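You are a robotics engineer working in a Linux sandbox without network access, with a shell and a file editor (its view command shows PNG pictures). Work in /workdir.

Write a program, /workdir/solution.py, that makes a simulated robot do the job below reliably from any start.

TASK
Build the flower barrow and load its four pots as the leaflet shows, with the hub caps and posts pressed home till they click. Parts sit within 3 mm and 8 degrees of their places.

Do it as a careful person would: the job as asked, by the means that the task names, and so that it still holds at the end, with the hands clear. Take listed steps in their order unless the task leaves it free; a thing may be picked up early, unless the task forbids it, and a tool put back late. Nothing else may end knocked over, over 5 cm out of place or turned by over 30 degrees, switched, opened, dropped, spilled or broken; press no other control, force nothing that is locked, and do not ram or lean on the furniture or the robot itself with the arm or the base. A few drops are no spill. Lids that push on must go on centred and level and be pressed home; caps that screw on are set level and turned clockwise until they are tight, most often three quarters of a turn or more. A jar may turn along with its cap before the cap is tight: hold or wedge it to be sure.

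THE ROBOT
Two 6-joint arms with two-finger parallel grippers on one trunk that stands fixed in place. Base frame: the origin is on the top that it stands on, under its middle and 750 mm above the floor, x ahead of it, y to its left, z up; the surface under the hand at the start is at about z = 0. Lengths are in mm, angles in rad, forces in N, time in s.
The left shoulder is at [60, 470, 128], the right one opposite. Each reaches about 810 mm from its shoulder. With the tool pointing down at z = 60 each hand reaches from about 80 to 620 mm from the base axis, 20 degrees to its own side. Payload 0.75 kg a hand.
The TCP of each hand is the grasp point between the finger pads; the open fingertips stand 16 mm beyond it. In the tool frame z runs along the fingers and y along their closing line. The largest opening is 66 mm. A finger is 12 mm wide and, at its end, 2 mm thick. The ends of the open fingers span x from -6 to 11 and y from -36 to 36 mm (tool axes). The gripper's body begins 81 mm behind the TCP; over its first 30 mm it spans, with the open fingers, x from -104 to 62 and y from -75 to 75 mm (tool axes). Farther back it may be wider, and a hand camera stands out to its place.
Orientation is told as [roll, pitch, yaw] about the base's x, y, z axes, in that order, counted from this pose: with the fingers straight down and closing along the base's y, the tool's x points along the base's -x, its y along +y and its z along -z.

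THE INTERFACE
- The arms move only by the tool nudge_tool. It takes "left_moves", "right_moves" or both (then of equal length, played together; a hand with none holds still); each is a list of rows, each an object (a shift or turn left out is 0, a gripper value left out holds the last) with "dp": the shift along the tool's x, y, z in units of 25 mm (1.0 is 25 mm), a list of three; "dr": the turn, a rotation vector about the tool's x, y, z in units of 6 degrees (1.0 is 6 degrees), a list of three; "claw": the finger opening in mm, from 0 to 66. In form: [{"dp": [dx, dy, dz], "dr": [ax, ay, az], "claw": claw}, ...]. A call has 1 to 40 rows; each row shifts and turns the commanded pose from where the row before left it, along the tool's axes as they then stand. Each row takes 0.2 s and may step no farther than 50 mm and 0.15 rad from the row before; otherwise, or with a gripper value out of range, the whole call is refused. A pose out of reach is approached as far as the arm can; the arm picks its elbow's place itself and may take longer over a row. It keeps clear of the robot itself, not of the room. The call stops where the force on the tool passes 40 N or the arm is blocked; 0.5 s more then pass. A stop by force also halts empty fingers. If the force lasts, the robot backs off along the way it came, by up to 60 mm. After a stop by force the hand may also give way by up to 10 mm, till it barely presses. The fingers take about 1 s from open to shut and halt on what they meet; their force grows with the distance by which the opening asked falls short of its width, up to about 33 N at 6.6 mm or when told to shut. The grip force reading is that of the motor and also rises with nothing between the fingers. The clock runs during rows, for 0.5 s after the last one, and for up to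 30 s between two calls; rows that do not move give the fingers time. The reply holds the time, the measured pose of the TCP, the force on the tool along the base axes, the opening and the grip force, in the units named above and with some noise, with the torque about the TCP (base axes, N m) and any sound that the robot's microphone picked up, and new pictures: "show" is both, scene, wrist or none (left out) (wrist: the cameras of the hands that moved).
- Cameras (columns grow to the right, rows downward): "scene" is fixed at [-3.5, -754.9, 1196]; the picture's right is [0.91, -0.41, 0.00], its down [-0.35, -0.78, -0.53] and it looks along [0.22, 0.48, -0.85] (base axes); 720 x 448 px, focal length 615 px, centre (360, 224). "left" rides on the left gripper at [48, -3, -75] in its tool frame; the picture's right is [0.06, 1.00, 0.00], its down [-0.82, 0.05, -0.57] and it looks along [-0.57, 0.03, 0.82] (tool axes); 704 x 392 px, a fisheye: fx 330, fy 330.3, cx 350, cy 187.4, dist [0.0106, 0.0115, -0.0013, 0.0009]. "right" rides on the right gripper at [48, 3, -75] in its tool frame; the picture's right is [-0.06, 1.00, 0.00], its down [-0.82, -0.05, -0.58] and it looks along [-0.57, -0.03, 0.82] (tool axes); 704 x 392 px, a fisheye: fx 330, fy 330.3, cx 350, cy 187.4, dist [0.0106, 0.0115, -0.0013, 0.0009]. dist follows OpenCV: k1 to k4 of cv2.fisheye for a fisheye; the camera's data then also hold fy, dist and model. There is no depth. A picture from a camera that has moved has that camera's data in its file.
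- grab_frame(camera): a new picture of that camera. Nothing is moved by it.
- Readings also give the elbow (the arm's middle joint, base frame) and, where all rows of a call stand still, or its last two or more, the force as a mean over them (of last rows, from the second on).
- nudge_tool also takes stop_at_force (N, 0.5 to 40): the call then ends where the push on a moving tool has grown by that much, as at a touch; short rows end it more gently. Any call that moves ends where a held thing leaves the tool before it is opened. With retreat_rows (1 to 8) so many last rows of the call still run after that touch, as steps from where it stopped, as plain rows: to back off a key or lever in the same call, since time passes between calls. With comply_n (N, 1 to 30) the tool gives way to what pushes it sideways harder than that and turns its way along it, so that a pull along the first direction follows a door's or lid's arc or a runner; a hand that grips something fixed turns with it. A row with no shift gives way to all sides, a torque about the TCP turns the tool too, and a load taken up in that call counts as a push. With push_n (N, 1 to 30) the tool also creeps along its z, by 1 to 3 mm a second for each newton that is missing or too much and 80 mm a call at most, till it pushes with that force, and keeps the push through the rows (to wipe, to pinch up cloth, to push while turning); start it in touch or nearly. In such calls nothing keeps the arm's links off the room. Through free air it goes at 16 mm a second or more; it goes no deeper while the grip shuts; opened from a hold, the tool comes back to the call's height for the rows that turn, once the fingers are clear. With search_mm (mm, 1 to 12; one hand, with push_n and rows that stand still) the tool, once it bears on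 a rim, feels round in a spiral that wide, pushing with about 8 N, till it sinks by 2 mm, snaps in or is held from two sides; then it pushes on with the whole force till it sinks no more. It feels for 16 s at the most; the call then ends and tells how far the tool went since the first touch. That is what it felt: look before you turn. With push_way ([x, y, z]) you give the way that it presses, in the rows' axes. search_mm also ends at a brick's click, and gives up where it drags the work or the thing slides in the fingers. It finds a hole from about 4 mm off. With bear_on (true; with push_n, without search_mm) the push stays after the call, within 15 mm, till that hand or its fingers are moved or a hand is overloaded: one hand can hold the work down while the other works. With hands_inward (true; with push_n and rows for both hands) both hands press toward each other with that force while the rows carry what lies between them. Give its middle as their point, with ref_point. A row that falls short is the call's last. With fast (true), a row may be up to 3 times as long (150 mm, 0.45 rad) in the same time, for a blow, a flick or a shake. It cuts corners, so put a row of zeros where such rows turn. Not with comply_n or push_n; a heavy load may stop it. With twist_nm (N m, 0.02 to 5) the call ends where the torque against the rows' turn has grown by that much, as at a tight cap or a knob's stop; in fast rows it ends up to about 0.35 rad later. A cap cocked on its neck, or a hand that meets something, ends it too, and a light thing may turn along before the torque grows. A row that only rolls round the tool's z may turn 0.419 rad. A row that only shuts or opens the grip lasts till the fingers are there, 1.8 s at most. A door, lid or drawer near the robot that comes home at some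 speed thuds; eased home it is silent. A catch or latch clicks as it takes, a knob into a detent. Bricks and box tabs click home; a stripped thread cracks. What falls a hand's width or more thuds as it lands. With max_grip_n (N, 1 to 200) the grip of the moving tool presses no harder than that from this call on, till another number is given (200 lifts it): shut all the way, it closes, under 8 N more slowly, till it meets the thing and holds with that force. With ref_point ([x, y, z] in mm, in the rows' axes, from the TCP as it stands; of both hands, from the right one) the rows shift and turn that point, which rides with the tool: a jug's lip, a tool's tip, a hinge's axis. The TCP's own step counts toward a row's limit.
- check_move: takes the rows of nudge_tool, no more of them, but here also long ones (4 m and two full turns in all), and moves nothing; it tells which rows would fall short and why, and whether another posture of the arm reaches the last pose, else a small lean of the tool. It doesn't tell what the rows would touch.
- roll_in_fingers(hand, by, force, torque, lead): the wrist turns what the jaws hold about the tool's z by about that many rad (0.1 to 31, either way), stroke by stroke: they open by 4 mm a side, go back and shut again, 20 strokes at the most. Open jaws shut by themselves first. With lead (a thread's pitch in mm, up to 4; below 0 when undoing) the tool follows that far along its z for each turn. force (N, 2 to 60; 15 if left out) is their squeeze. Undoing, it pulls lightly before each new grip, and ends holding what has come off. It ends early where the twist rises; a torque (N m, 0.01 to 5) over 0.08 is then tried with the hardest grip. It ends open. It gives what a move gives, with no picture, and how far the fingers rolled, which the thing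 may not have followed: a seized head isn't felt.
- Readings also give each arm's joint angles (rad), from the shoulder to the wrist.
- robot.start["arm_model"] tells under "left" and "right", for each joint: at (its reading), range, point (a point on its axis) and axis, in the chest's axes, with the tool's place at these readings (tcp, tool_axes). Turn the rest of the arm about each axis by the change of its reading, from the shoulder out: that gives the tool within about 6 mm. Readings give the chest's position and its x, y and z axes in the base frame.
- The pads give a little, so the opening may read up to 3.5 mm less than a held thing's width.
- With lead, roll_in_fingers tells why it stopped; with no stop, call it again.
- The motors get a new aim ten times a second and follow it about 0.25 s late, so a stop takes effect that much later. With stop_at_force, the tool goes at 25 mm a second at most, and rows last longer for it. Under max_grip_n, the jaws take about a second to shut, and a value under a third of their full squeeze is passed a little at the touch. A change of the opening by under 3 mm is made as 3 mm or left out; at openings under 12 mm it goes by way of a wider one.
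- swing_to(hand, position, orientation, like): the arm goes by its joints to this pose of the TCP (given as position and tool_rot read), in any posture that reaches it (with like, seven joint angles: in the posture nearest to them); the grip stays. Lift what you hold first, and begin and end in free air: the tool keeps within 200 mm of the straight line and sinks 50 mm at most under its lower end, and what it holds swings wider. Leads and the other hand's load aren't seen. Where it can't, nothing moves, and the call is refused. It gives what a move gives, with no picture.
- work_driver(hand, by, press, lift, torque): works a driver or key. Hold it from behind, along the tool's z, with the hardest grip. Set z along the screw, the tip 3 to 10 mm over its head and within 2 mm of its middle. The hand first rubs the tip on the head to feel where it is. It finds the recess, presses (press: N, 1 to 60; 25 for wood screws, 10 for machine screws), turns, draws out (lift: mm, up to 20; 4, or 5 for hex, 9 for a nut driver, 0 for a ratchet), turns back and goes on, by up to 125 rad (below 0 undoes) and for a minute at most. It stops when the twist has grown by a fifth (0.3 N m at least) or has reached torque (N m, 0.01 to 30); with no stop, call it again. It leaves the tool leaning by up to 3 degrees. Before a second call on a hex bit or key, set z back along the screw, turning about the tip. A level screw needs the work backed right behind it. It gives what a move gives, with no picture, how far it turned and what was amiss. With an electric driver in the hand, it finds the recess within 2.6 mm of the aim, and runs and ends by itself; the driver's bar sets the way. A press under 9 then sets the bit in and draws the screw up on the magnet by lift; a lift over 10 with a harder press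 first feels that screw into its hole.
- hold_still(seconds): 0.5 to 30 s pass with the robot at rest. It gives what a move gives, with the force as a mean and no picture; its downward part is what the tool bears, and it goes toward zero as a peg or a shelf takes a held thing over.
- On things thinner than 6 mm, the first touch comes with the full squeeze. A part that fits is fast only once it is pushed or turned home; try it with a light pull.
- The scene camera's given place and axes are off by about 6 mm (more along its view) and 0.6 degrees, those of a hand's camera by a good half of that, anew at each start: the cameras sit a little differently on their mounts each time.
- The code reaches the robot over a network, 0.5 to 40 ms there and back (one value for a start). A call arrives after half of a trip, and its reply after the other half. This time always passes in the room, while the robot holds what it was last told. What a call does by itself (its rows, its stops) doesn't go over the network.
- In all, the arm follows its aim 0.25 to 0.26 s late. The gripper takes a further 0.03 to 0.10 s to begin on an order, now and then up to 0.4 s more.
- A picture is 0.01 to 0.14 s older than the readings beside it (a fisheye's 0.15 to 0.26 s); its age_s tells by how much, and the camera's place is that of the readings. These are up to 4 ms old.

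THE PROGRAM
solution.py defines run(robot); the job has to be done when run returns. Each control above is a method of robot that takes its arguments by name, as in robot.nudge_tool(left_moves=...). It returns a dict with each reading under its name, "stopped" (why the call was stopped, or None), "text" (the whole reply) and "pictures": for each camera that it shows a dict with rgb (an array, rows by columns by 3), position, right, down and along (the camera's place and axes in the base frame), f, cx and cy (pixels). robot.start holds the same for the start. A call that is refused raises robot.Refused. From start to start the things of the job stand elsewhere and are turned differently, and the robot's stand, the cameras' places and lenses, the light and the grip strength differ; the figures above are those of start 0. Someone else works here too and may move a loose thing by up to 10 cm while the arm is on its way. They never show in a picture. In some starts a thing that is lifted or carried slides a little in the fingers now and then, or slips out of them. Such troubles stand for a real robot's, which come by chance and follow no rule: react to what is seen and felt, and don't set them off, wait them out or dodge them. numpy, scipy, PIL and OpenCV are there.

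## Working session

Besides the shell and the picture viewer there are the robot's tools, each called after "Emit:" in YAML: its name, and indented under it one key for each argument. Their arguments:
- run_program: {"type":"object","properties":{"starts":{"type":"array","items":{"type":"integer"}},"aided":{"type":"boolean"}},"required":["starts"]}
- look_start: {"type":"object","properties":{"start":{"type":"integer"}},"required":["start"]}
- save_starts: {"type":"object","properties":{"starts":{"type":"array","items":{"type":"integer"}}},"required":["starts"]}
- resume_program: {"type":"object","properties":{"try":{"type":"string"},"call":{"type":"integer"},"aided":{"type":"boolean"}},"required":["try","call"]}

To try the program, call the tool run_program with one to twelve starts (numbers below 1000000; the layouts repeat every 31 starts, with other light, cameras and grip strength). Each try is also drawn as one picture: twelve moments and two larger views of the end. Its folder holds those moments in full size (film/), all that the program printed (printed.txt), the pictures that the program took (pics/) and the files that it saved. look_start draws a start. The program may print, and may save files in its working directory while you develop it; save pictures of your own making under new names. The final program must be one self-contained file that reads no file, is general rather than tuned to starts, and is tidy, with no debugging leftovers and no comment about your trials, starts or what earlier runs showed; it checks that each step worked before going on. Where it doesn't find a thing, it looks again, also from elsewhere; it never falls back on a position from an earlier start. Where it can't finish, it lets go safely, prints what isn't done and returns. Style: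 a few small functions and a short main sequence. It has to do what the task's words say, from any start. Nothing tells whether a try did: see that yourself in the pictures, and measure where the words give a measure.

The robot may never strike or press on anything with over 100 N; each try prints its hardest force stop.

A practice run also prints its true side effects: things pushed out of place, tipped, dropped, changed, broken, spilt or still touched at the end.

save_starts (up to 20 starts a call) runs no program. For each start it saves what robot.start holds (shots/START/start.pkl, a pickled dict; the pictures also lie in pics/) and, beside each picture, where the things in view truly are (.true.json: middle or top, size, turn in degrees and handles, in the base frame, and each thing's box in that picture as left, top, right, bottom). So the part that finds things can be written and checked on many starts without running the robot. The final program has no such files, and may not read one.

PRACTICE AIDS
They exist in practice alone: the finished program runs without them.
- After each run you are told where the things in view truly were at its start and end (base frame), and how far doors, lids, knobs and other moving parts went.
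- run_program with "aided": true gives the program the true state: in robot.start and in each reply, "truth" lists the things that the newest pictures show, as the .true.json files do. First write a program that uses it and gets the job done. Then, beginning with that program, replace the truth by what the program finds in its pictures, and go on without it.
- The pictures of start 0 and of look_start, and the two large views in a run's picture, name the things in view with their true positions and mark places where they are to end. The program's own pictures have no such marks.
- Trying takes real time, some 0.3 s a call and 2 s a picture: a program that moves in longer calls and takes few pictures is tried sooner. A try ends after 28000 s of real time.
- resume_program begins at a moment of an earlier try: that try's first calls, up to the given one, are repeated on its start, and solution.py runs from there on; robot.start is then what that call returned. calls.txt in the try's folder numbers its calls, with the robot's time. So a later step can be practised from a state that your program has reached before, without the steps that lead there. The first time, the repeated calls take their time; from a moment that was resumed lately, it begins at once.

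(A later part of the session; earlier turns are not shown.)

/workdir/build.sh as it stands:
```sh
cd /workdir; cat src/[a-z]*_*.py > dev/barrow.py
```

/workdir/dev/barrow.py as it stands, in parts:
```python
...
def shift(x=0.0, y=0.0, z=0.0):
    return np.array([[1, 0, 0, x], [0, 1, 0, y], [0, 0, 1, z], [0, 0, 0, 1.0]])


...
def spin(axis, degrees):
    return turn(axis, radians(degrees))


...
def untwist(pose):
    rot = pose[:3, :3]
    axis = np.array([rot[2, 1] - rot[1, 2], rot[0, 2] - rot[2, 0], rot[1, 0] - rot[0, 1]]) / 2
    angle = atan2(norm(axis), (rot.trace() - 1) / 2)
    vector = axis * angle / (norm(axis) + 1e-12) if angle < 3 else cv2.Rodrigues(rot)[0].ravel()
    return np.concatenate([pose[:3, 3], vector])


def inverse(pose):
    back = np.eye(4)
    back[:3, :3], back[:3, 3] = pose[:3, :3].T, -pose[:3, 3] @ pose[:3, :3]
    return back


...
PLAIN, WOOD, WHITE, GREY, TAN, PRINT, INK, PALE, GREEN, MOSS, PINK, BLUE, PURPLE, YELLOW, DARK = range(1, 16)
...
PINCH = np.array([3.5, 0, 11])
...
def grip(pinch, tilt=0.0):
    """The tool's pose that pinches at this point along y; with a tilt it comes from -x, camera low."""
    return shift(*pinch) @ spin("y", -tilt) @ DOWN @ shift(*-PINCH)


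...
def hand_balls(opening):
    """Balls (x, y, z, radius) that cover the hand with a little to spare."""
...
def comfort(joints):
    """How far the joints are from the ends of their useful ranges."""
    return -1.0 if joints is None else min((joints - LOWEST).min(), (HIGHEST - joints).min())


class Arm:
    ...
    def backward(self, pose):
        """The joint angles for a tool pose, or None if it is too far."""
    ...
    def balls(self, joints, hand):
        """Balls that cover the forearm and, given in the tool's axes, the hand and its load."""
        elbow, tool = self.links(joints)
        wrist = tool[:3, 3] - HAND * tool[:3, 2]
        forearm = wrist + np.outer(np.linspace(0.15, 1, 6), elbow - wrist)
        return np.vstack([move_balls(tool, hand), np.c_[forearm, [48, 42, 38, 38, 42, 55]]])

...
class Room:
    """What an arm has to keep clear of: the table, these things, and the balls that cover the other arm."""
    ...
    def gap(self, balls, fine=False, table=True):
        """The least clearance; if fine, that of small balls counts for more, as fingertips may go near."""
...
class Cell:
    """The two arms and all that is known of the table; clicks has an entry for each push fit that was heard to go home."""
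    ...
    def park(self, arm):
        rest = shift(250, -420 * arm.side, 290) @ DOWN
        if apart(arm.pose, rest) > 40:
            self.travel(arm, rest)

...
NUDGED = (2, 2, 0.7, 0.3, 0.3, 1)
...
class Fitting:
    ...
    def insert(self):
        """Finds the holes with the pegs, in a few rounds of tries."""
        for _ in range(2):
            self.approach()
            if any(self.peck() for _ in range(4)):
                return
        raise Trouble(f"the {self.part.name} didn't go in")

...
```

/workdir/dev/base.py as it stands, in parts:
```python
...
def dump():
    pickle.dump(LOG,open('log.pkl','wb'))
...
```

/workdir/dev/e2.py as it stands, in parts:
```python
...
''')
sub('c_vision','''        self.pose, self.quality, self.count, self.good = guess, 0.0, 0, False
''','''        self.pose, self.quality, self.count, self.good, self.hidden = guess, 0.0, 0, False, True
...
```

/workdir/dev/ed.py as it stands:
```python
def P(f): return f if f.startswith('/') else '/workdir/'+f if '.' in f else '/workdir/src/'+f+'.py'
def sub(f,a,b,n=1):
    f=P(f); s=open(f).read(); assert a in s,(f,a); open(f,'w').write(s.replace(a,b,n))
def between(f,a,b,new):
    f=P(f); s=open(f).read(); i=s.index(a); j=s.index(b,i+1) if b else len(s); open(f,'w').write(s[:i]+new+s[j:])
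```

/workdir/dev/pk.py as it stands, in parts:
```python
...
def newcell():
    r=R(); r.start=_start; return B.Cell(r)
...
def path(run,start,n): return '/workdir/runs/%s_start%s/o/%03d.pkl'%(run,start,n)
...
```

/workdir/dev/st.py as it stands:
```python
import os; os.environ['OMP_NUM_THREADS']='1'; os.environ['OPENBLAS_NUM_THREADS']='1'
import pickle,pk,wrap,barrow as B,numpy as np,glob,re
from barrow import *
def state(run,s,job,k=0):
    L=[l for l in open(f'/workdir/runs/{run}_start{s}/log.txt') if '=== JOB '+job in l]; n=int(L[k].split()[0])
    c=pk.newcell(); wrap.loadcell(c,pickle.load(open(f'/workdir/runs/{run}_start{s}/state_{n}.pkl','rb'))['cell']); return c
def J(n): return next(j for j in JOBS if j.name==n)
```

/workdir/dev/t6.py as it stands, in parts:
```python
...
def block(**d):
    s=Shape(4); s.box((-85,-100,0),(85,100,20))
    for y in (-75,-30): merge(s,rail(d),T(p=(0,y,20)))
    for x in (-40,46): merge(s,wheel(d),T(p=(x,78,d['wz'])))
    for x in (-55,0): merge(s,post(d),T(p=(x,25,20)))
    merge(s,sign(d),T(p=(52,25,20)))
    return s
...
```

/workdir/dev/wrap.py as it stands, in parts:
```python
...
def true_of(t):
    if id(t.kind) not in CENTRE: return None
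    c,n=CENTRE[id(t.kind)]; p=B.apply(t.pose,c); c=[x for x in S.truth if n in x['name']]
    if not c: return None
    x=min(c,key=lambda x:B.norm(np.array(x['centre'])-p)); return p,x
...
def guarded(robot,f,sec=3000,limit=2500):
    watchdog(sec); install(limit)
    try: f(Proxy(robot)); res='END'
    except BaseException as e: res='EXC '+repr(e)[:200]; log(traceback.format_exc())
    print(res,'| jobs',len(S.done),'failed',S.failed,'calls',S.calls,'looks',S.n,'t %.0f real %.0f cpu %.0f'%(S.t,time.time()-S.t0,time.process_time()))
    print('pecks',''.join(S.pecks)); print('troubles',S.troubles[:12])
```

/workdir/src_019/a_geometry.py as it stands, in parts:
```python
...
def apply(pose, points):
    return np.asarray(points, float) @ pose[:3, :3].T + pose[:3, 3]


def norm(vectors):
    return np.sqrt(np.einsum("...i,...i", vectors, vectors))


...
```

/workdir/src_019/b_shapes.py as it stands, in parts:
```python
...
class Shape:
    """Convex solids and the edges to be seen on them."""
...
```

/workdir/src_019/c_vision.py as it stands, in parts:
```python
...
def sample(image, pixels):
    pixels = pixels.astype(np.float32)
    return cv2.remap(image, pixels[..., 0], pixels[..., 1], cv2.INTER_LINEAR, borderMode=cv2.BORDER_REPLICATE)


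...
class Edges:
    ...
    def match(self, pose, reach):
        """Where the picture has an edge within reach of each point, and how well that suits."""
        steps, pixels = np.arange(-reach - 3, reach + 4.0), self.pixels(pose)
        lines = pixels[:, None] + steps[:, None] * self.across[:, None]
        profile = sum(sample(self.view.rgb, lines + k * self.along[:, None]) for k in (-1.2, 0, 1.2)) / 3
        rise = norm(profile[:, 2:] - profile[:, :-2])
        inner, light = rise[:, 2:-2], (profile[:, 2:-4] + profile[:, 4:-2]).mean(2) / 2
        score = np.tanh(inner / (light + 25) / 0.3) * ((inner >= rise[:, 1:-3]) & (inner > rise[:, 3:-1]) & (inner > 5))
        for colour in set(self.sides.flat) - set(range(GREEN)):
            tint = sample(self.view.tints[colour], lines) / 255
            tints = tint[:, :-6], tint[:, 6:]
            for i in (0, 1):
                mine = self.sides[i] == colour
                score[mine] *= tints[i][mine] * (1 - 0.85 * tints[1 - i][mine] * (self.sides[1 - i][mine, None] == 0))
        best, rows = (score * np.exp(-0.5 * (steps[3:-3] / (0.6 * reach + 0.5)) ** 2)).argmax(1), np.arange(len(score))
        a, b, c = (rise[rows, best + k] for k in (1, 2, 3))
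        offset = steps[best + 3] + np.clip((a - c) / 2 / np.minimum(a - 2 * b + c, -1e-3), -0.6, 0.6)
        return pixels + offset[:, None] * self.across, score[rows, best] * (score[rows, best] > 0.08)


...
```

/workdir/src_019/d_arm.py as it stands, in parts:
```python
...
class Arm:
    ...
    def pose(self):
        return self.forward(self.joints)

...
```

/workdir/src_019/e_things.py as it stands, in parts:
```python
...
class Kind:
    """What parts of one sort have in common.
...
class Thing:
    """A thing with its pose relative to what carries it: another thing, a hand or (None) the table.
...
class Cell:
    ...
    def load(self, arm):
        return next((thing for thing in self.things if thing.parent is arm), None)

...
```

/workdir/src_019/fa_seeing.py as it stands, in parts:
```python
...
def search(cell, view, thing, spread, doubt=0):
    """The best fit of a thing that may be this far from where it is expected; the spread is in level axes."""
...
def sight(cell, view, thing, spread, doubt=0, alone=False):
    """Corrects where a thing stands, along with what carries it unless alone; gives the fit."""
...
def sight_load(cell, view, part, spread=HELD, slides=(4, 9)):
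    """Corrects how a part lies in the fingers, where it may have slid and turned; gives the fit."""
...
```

```bash
cd /workdir; cat > solution.py <<'E'
import sys; sys.path.insert(0,'/workdir/dev')
import wrap, barrow as B, numpy as np, pickle
from barrow import *
def main(robot):
    cell=Cell(robot); rng=np.random.default_rng(1); out=[]
    for a in cell.arms: cell.park(a)
    room=Room([t for t in cell.things if t.name in('foot','stand')])
    n=0
    for k in range(200000):
        arm=cell.arms[k%2]
        p=(rng.uniform(-30,300),rng.uniform(-560,560),rng.choice([10,30,60,120,200]))
        tool=shift(*p)@spin('z',rng.uniform(0,360))@grip((0,0,0),rng.choice([0,12,-12,24,-24,35,-35,46,54]))
        q=arm.backward(tool)
        if comfort(q)<0.02: continue
        w=int(rng.choice([20,36,66])); balls=arm.balls(q,hand_balls(w)); g=room.gap(balls,table=False)
        if not 0<g<70 or (balls[:,2]<balls[:,3]-1).any(): continue
        up=shift(z=100)@tool
        if comfort(arm.backward(up))<0: continue
        rows=[]; at=arm.told
        for goal in (shift(250,-420*arm.side,290)@np.block([[tool[:3,:3],np.zeros((3,1))],[0,0,0,1]]),up,tool):
            s=untwist(inverse(at)@goal); rows.append(dict(dp=(s[:3]/25).tolist(),dr=(np.degrees(s[3:])/6).tolist(),claw=w)); at=goal
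        try: o=robot.check_move(**{arm.name+'_moves':rows})
        except robot.Refused as e: o={'text':'REF '+str(e)}
        out.append((arm.name,tool,q,w,g,o['text'])); n+=1
        if n<4: print(o)
        if n>=500: break
        if n%50==0: pickle.dump(out,open('cm.pkl','wb'))
    pickle.dump(out,open('cm.pkl','wb'))
def run(robot): wrap.guarded(robot,main,400,600)
E
```

```text
(no output)
```

Emit:
run_program:
  starts: [0]
  aided: true

```text
start 0: the program ran to its end; ended at 11 s after 504 calls; force stops 0; side effects: none; picture: runs/020_start0/film.png
truly, at the start (base frame, mm): barrow body middle [295.0, 32.0, 27.0], turned 60.0 degrees; pink wheel middle [322.0, 354.0, 37.0], turned -81.0 degrees; picket rail middle [178.0, 290.0, 28.0], turned -81.0 degrees; pink wheel middle [336.0, 269.0, 37.0], turned -81.0 degrees; picket rail middle [222.0, 297.0, 28.0], turned -81.0 degrees; white flower pot middle [552.0, -317.0, 25.0], turned -94.0 degrees; blue flower pot middle [259.0, -207.0, 25.0], turned -89.0 degrees; yellow flower pot middle [336.0, -190.0, 25.0], turned 88.0 degrees; purple flower pot middle [204.0, -441.0, 25.0], turned -74.0 degrees; striped awning middle [446.0, -295.0, 12.0], turned -97.0 degrees; shop sign middle [285.0, 254.0, 28.0], turned -81.0 degrees; hub cap middle [301.0, -273.0, 8.0], turned -86.0 degrees; awning post middle [268.0, 360.0, 74.0], turned -81.0 degrees; hub cap middle [237.0, -272.0, 8.0], turned 31.0 degrees; awning post middle [276.0, 306.0, 74.0], turned -81.0 degrees; drilled block middle [252.0, 302.0, 10.0], turned -81.0 degrees
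truly, at the end (base frame, mm): barrow body middle [295.0, 32.0, 27.0], turned 60.0 degrees; pink wheel middle [322.0, 354.0, 37.0], turned -81.0 degrees; picket rail middle [178.0, 290.0, 28.0], turned -81.0 degrees; pink wheel middle [336.0, 269.0, 37.0], turned -81.0 degrees; picket rail middle [222.0, 297.0, 28.0], turned -81.0 degrees; white flower pot middle [552.0, -317.0, 25.0], turned -94.0 degrees; blue flower pot middle [259.0, -207.0, 25.0], turned -89.0 degrees; yellow flower pot middle [336.0, -190.0, 25.0], turned 88.0 degrees; purple flower pot middle [204.0, -441.0, 25.0], turned -74.0 degrees; striped awning middle [446.0, -295.0, 12.0], turned -97.0 degrees; shop sign middle [285.0, 254.0, 28.0], turned -81.0 degrees; hub cap middle [301.0, -273.0, 8.0], turned -86.0 degrees; awning post middle [268.0, 360.0, 74.0], turned -81.0 degrees; hub cap middle [237.0, -272.0, 8.0], turned 31.0 degrees; awning post middle [276.0, 306.0, 74.0], turned -81.0 degrees; drilled block middle [252.0, 302.0, 10.0], turned -81.0 degrees
e)', 'right hand would fall short': 'row 1 (row 1: joint 5 at its end (1 is at the shoulder); short by 1.0 mm and 0.14 rad; another posture of the arm reaches the last pose)', 'truth': [{'name': 'barrow body', 'centre': [295.0, 32.0, 27.0], 'size': [282.0, 80.0, 54.0], 'yaw': 60.0, 'tilt': 0, 'foot_top_z': [0.0, 54.0]}, {'name': 'pink wheel', 'centre': [322.0, 354.0, 37.0], 'size': [58.0, 58.0, 8.0], 'yaw': -81.0, 'tilt': 90, 'foot_top_z': [5.0, 69.0]}, {'name': 'picket rail', 'centre': [178.0, 290.0, 28.0], 'size': [170.0, 6.0, 32.0], 'yaw': -81.0, 'tilt': 0, 'foot_top_z': [12.0, 45.0]}, {'name': 'pink wheel', 'centre': [336.0, 269.0, 37.0], 'size': [58.0, 58.0, 8.0], 'yaw': -81.0, 'tilt': 90, 'foot_top_z': [5.0, 69.0]}, {'name': 'picket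 rail', 'centre': [222.0, 297.0, 28.0], 'size': [170.0, 6.0, 32.0], 'yaw': -81.0, 'tilt': 0, 'foot_top_z': [12.0, 45.0]}, {'name': 'white flower pot', 'centre': [552.0, -317.0, 25.0], 'size': [43.0, 43.0, 50.0], 'yaw': -94.0, 'tilt': 0, 'foot_top_z': [0.0, 50.0]}, {'name': 'blue flower pot', 'centre': [259.0, -207.0, 25.0], 'size': [43.0, 43.0, 50.0], 'yaw': -89.0, 'tilt': 0, 'foot_top_z': [0.0, 50.0]}, {'name': 'yellow flower pot', 'centre': [336.0, -190.0, 25.0], 'size': [43.0, 43.0, 50.0], 'yaw': 88.0, 'tilt': 0, 'foot_top_z': [0.0, 50.0]}, {'name': 'purple flower pot', 'centre': [204.0, -441.0, 25.0], 'size': [43.0, 43.0, 50.0], 'yaw': -74.0, 'tilt': 0, 'foot_top_z': [0.0, 50.0]}, {'name': 'striped awning', 'centre': [446.0, -295.0, 12.0], 'size': [244.0, 59.0, 23.0], 'yaw': -97.0, 'tilt': 0, 'foot_top_z': [0.0, 23.0]}, {'name': 'shop sign', 'centre': [285.0, 254.0, 28.0], 'size': [70.0, 4.0, 33.0], 'yaw': -81.0, 'tilt': 0, 'foot_top_z': [11.0, 44.0]}, {'name': 'hub cap', 'centre': [301.0, -273.0, 8.0], 'size': [18.0, 18.0, 16.0], 'yaw': -86.0, 'tilt': 0, 'foot_top_z': [0.0, 16.0]}, {'name': 'awning post', 'centre': [268.0, 360.0, 74.0], 'size': [12.0, 12.0, 124.0], 'yaw': -81.0, 'tilt': 0, 'foot_top_z': [12.0, 136.0]}, {'name': 'hub cap', 'centre': [237.0, -272.0, 8.0], 'size': [18.0, 18.0, 16.0], 'yaw': 31.0, 'tilt': 0, 'foot_top_z': [0.0, 16.0]}, {'name': 'awning post', 'centre': [276.0, 306.0, 74.0], 'size': [12.0, 12.0, 124.0], 'yaw': -81.0, 'tilt': 0, 'foot_top_z': [12.0, 136.0]}, {'name': 'drilled block', 'centre': [252.0, 302.0, 10.0], 'size': [170.0, 200.0, 20.0], 'yaw': -81.0, 'tilt': 0, 'foot_top_z': [0.0, 20.0]}], 'pictures': {}}
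END | jobs 0 failed [] calls 504 looks 0 t 8 real 47 cpu 1
pecks 
troubles []
```

```bash
cd /workdir/dev; cat > t2.py <<'E'
from st import *
import collections
D=pickle.load(open('/workdir/runs/020_start0/cm.pkl','rb')); c=pk.newcell()
for d in D[:6]: print(d[0],round(d[4]),d[5][:420].replace('\n',' | '))
foot=Room([t for t in c.things if t.name=='foot']); stand=Room([c['stand']])
R=[]
for name,tool,q,w,g,text in D:
    arm=c.left if name=='left' else c.right
    m=re.search(r'row 3: ([^;)]*)',text); why=m[1] if m else 'ok'
    balls=arm.balls(q,hand_balls(w)); R.append((why,foot.gap(balls,table=False),stand.gap(balls,table=False),tool,q,name,text))
print(collections.Counter(r[0] for r in R))
for k,n in((1,'foot'),(2,'stand')):
  for lo in range(0,70,10):
    S=[r for r in R if lo<=r[k]<lo+10 and r[k]<r[3-k]]; print(n,lo,len(S),sum('meet' in r[0] for r in S))
E
python t2.py
```

```text
left 22 left hand would fall short: row 1, 2 (row 1: joint 5 at its end (1 is at the shoulder); short by 2.0 mm and 0.716 rad; another posture of the arm reaches the last pose)
right 44 every row is in reach
right 44 right hand would fall short: row 1 (row 1: joint 5 at its end (1 is at the shoulder); short by 1.0 mm and 0.14 rad; another posture of the arm reaches the last pose)
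left 4 every row is in reach
left 44 left hand would fall short: row 1, 2 (row 1: joint 6 at its end (1 is at the shoulder); short by 2.0 mm and 0.192 rad; another posture of the arm reaches the last pose)
left 44 every row is in reach
Counter({'ok': 481, "the arm would meet the robot's body": 19})
foot 0 15 8
foot 10 19 8
foot 20 24 2
foot 30 16 0
foot 40 7 1
foot 50 0 0
foot 60 0 0
stand 0 10 0
stand 10 11 0
stand 20 9 0
stand 30 9 0
stand 40 9 0
stand 50 0 0
stand 60 0 0
```

```bash
cd /workdir; sed -i -e "s/if t.name in('foot','stand')/if t.name=='foot'/" -e 's/if not 0<g<70/if not 0<g<43/' -e 's/if n<4: print(o)/pass/' -e 's/n>=500/n>=1000/' -e 's/400,600/400,1100/' -e 's/rng.uniform(-560,560)/-arm.side*rng.uniform(200,560)/' -e 's/\[10,30,60,120,200\]/[10,10,30,30,60,120]/' solution.py
```

```text
(no output)
```

Emit:
run_program:
  starts: [0]
  aided: true

```text
start 0: the program ran to its end; ended at 15 s after 1004 calls; force stops 0; side effects: none; picture: runs/021_start0/film.png
truly, at the start (base frame, mm): barrow body middle [295.0, 32.0, 27.0], turned 60.0 degrees; pink wheel middle [322.0, 354.0, 37.0], turned -81.0 degrees; picket rail middle [178.0, 290.0, 28.0], turned -81.0 degrees; pink wheel middle [336.0, 269.0, 37.0], turned -81.0 degrees; picket rail middle [222.0, 297.0, 28.0], turned -81.0 degrees; white flower pot middle [552.0, -317.0, 25.0], turned -94.0 degrees; blue flower pot middle [259.0, -207.0, 25.0], turned -89.0 degrees; yellow flower pot middle [336.0, -190.0, 25.0], turned 88.0 degrees; purple flower pot middle [204.0, -441.0, 25.0], turned -74.0 degrees; striped awning middle [446.0, -295.0, 12.0], turned -97.0 degrees; shop sign middle [285.0, 254.0, 28.0], turned -81.0 degrees; hub cap middle [301.0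, -273.0, 8.0], turned -86.0 degrees; awning post middle [268.0, 360.0, 74.0], turned -81.0 degrees; hub cap middle [237.0, -272.0, 8.0], turned 31.0 degrees; awning post middle [276.0, 306.0, 74.0], turned -81.0 degrees; drilled block middle [252.0, 302.0, 10.0], turned -81.0 degrees
truly, at the end (base frame, mm): barrow body middle [295.0, 32.0, 27.0], turned 60.0 degrees; pink wheel middle [322.0, 354.0, 37.0], turned -81.0 degrees; picket rail middle [178.0, 290.0, 28.0], turned -81.0 degrees; pink wheel middle [336.0, 269.0, 37.0], turned -81.0 degrees; picket rail middle [222.0, 297.0, 28.0], turned -81.0 degrees; white flower pot middle [552.0, -317.0, 25.0], turned -94.0 degrees; blue flower pot middle [259.0, -207.0, 25.0], turned -89.0 degrees; yellow flower pot middle [336.0, -190.0, 25.0], turned 88.0 degrees; purple flower pot middle [204.0, -441.0, 25.0], turned -74.0 degrees; striped awning middle [446.0, -295.0, 12.0], turned -97.0 degrees; shop sign middle [285.0, 254.0, 28.0], turned -81.0 degrees; hub cap middle [301.0, -273.0, 8.0], turned -86.0 degrees; awning post middle [268.0, 360.0, 74.0], turned -81.0 degrees; hub cap middle [237.0, -272.0, 8.0], turned 31.0 degrees; awning post middle [276.0, 306.0, 74.0], turned -81.0 degrees; drilled block middle [252.0, 302.0, 10.0], turned -81.0 degrees
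END | jobs 0 failed [] calls 1004 looks 0 t 8 real 97 cpu 3
pecks 
troubles []
```

```bash
cd /workdir/dev; cat > t2.py <<'E'
from st import *
import collections
D=pickle.load(open('/workdir/runs/021_start0/cm.pkl','rb')); c=pk.newcell()
R=[]
for name,tool,q,w,g,text in D:
    arm=c.left if name=='left' else c.right
    m=re.search(r'row 3: ([^;)]*)',text); why=m[1] if m else 'ok'
    bad='meet' in text or bool(re.search(r'row [\d, ]*3 \(',text))
    R.append((why,bad,'meet' in text,arm,arm.balls(q,hand_balls(w)),g,text))
print(collections.Counter((r[0],r[1],r[2]) for r in R))
R=[r for r in R if r[2] or 'every' in r[6]]
y=np.array([r[2] for r in R]); G=np.array([r[5] for r in R])
for lo in range(0,45,5): k=(G>=lo)&(G<lo+5); print(lo,k.sum(),y[k].sum())
res=[]
for r1,h1,r2,h2 in product((104,110,116,122,130),(18,30,45,60),(74,82,90,98,106),(85,130,170,210)):
    k=Kind(Shape(),[(r1,(0,h1)),(r2,(0,h2)),(62,(0,170))]); room=Room([Thing('f',k,shift(*a.shoulder[:2])) for a in c.arms])
    g=np.array([room.gap(r[4],table=False) for r in R]); res.append(((y&(g>=0)).sum()*8+(~y&(g<0)).sum(),(y&(g>=0)).sum(),(~y&(g<0)).sum(),r1,h1,r2,h2))
for r in sorted(res)[:8]: print(*r)
E
python t2.py
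```

```text
Counter({('ok', False, False): 530, ("the arm would meet the robot's body", True, True): 313, ('ok', True, False): 157})
0 96 68
5 90 59
10 92 57
15 77 42
20 107 52
25 90 18
30 106 15
35 81 0
40 74 2
270 5 230 122 60 106 130
287 4 255 130 60 106 130
289 8 225 116 60 106 130
297 7 241 130 30 106 130
298 9 226 122 30 106 130
299 7 243 130 45 106 130
299 9 227 122 45 106 130
308 18 164 122 60 98 130
```

```bash
cd /workdir/dev; cat > t2.py <<'E'
from st import *
D=pickle.load(open('/workdir/runs/021_start0/cm.pkl','rb')); c=pk.newcell()
D=[d for d in D if 'meet' in d[5] or 'every' in d[5]]; y=np.array(['meet' in d[5] for d in D])
A=lambda d:c.left if d[0]=='left' else c.right
def seg(P,h0,h1): return np.hypot(norm(P[...,:2]),np.maximum(0,np.maximum(P[...,2]-h1,h0-P[...,2])))
def best(f):
    o=np.argsort(f); miss=y.sum()-np.cumsum(y[o]); fa=np.cumsum(~y[o]); k=(miss*4+fa).argmin(); return miss[k]*4+fa[k],miss[k],fa[k],round(f[o][k],1)
T=np.array([shift(*-A(d).shoulder*[1,1,0])@d[1] for d in D])
res=[]
for z0,z1,x,yy,h0,h1 in product((16,0,-30,-60,-90),(-100,-200),(0,-25,-50),(0,30,60),(0,),(0,40,80,128)):
    pts=np.array([(xx,k*yy*(z<-60),z) for z in np.linspace(z0,z1,12) for k in(1,-1) for xx in (0,x*(z<-60))]); P=np.einsum('nij,kj->nki',T[:,:3,:3],pts)+T[:,None,:3,3]
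    res.append((*best(seg(P,h0,h1).min(1)),z0,z1,x,yy,h1))
for r in sorted(res)[:6]: print(*r)
res=[]
Bs=np.array([A(d).balls(d[2],hand_balls(d[3])) for d in D]); Bs[...,:2]-=np.array([A(d).shoulder[:2] for d in D])[:,None]
for rmin,h1 in product((0,2,3,4,5,10),(0,40,60,80,100,128)):
    k=Bs[0,:,3]>rmin; res.append((*best((seg(Bs[:,k,:3],0,h1)-Bs[:,k,3]).min(1)),rmin,h1))
for r in sorted(res)[:6]: print(*r)
for d,t in zip(D,T):
    if norm(apply(t,PINCH)[:2])<150 and apply(t,PINCH)[2]<40: print('%d:%d/%d'%('meet' in d[5],norm(apply(t,PINCH)[:2]),apply(t,PINCH)[2]),end=' ')
E
python t2.py
```

```text
140 16 76 163.4 -60 -100 0 30 40
145 9 109 163.0 -60 -100 -25 30 40
163 6 139 163.4 -60 -100 -50 30 40
163 12 115 163.1 -30 -100 0 30 40
167 5 147 163.0 -30 -100 -25 30 40
168 8 136 168.0 -60 -200 -25 30 40
179 14 123 121.4 3 40
189 14 133 121.0 2 40
201 12 153 121.4 0 40
206 22 118 141.0 3 0
209 20 129 113.1 3 60
216 20 136 141.0 2 0
1:143/9 1:139/10 1:95/30 1:126/30 1:133/30 0:148/30 1:112/30 0:129/30 1:149/30 1:125/30 1:144/10 1:127/10 0:143/30 1:129/30 1:139/30 1:133/30 1:108/30 1:142/30 1:95/30 1:140/30 1:135/10 1:120/30 1:145/30 1:113/30 1:143/30 1:106/30 1:129/30 1:133/10 0:140/30 1:144/10 1:103/30 1:129/30 1:128/30 1:143/30 1:99/30 1:116/30 1:119/30 1:135/10 1:145/30 0:137/30 1:149/30 1:141/10 1:128/30 1:145/30 1:131/30 1:119/30 1:140/10 0:133/10 1:140/10 0:144/30 1:107/30 1:136/30 1:118/30 0:149/10 1:129/10 0:149/10 0:143/10 0:147/10 1:90/30 1:105/30 1:135/9 1:122/30 0:124/30 1:136/30 1:116/30 1:135/30 1:139/10 1:129/30 1:134/30 1:135/30 1:131/10 0:138/10 1:148/30 1:143/10 1:93/30 1:142/30 1:130/10 1:108/30 0:139/10 1:142/30 1:125/30 1:148/10 1:141/30 1:118/30 0:129/10 1:144/30 0:148/30 0:143/10 1:140/10 0:138/10 1:149/30 1:133/10 1:130/30 0:145/30 1:106/30 1:129/30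 0:144/10 1:149/30 1:116/30 1:115/10 1:133/9 1:103/30 1:130/30 1:145/10 1:115/30 1:147/30 1:131/30 1:149/30 1:129/30 0:121/30 1:141/9 1:123/30 1:146/30 1:143/30 1:136/30 1:148/10 1:142/30 1:128/30 1:133/30 1:146/9 1:143/10 
```

```bash
cd /workdir/dev; cat > t3.py <<'E'
from st import *
import sys
rows=[]
for f in sorted(glob.glob('/workdir/runs/%s_start*/log.txt'%sys.argv[1])):
    s=f.split('start')[1][:-8]
    for l in open(f):
        w=l[12:].split()
        if w[:1]==['LOOK']: n=int(w[1][1:])
        if w[:2]==['sight_load',sys.argv[2]]:
            cell,arm,view,d=pk.load(pk.path(sys.argv[1],s,n)); part=cell.load(arm)
            fit=sight_load(cell,view,part); b=sight(cell,view,cell['body'],NUDGED)
            r=wrap.true_of(part); rb=wrap.true_of(cell['body'])
            if r and rb:
                e=(r[0]-r[1]['centre'])-(rb[0]-rb[1]['centre']); t=np.degrees(np.arccos(part.pose[2,2]))-r[1]['tilt']; rows.append((fit.quality,*e,t))
                if norm(e)>3.5 or abs(t)>5 or fit.quality<0.6: print(s,n,'q %.2f n %d'%(fit.quality,fit.count),e,'%.1f'%t)
rows=np.array(rows); print(len(rows),'median',np.median(rows,0)*[100,1,1,1,1],'mad',np.median(abs(rows-np.median(rows,0)),0)*[100,1,1,1,1])
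E
python t3.py 019 cap
python - <<'E'
from ed import *
sub('c_vision','''            tint = sample(self.view.tints[colour], lines) / 255
            tints = tint[:, :-6], tint[:, 6:]
            for i in (0, 1):
                mine = self.sides[i] == colour
                score[mine] *= tints[i][mine] * (1 - 0.85 * tints[1 - i][mine] * (self.sides[1 - i][mine, None] == 0))''',
'''            tint, sides = sample(self.view.tints[colour], lines) / 255, (np.s_[:-6], np.s_[6:])
            shaded = np.maximum(tint, sample(self.view.tints[DARK], lines) / 350) if colour == BLUE else tint
            for i in (0, 1):
                mine = self.sides[i] == colour
                score[mine] *= shaded[mine, sides[i]] * (1 - 0.85 * tint[mine, sides[1 - i]] * (self.sides[1 - i][mine, None] == 0))''')
E
sh ../build.sh; python t3.py 019 cap
```

```text
1 48 q 0.77 n 47 [ 0.2  0.2 -1.4] 5.3
15 42 q 0.57 n 43 [-0.  -0.1 -1.1] -0.5
15 43 q 0.59 n 44 [-0.9  1.2 -1.4] -1.7
15 51 q 0.69 n 41 [1.3 3.3 0.1] 1.2
15 52 q 0.72 n 44 [2.7 2.7 0.1] 0.9
2 61 q 0.89 n 49 [-1.1  1.6  2.9] 0.2
23 46 q 0.53 n 35 [ 0.2  1.  -1. ] 0.3
23 47 q 0.43 n 29 [-1.2  0.1 -0.8] 0.4
23 48 q 0.64 n 18 [-7.6 -4.2 -7. ] 12.0
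23 49 q 0.55 n 36 [ 0.1  1.2 -0.5] -0.5
23 50 q 0.46 n 25 [-0.3  0.5 -1.5] -0.8
23 51 q 0.52 n 24 [-4.1 -6.3 -2.2] -10.9
23 66 q 0.59 n 35 [ 0.2 -0.7 -9.7] 56.7
23 67 q 0.62 n 38 [  8.3  -1.6 -10. ] -16.3
23 69 q 0.60 n 38 [ 5.9 -6.6 -5.9] -44.2
23 76 q 0.59 n 44 [-0.1 -0.  -1.1] 0.5
23 77 q 0.56 n 39 [-0.5 -0.7 -2.2] -1.6
23 78 q 0.56 n 40 [-0.3  0.5 -1.8] -1.8
23 79 q 0.82 n 59 [ 2.1 -2.  -2.2] -1.1
5 31 q 0.77 n 51 [5.1 3.6 0.8] -0.8
5 52 q 0.48 n 35 [-5.   0.8  1. ] 0.2
5 69 q 0.80 n 57 [ 8.8  2.9 -2.1] -1.3
5 71 q 0.80 n 56 [ 4.2  0.4 -0.4] -1.4
5 78 q 0.72 n 50 [ 7.4  3.  -0.1] -0.7
5 87 q 0.59 n 27 [ 1.4  0.1 -2.6] 7.4
9 62 q 0.57 n 41 [ 0.6  0.3 -1.1] 1.2
86 median [74.2  0.2 -0.1 -1.   0.3] mad [8.1 0.6 0.7 0.7 0.9]
15 51 q 0.87 n 53 [1.3 3.4 0.1] 0.7
15 52 q 0.91 n 53 [2.7 2.8 0. ] 0.5
2 61 q 0.89 n 49 [-1.1  1.6  2.9] 0.2
23 66 q 0.57 n 35 [ 0.2 -0.8 -9.2] 55.9
23 67 q 0.67 n 42 [ 8.3 -1.5 -9.9] -16.1
23 69 q 0.60 n 38 [ 5.9 -6.5 -5.9] -44.2
23 79 q 0.83 n 60 [ 2.1 -2.  -2.2] -1.1
5 31 q 0.92 n 61 [5.1 3.6 0.6] -0.8
5 52 q 0.89 n 65 [-5.2  1.3  1.6] 0.4
5 69 q 0.82 n 58 [ 8.8  2.9 -2. ] -1.4
5 71 q 0.83 n 58 [ 4.1  0.5 -0.4] -1.2
5 78 q 0.59 n 36 [ 8.9  2.8 -1.7] 12.4
86 median [83.7  0.1 -0.1 -1.   0.5] mad [4.4 0.6 0.7 0.8 0.7]
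```

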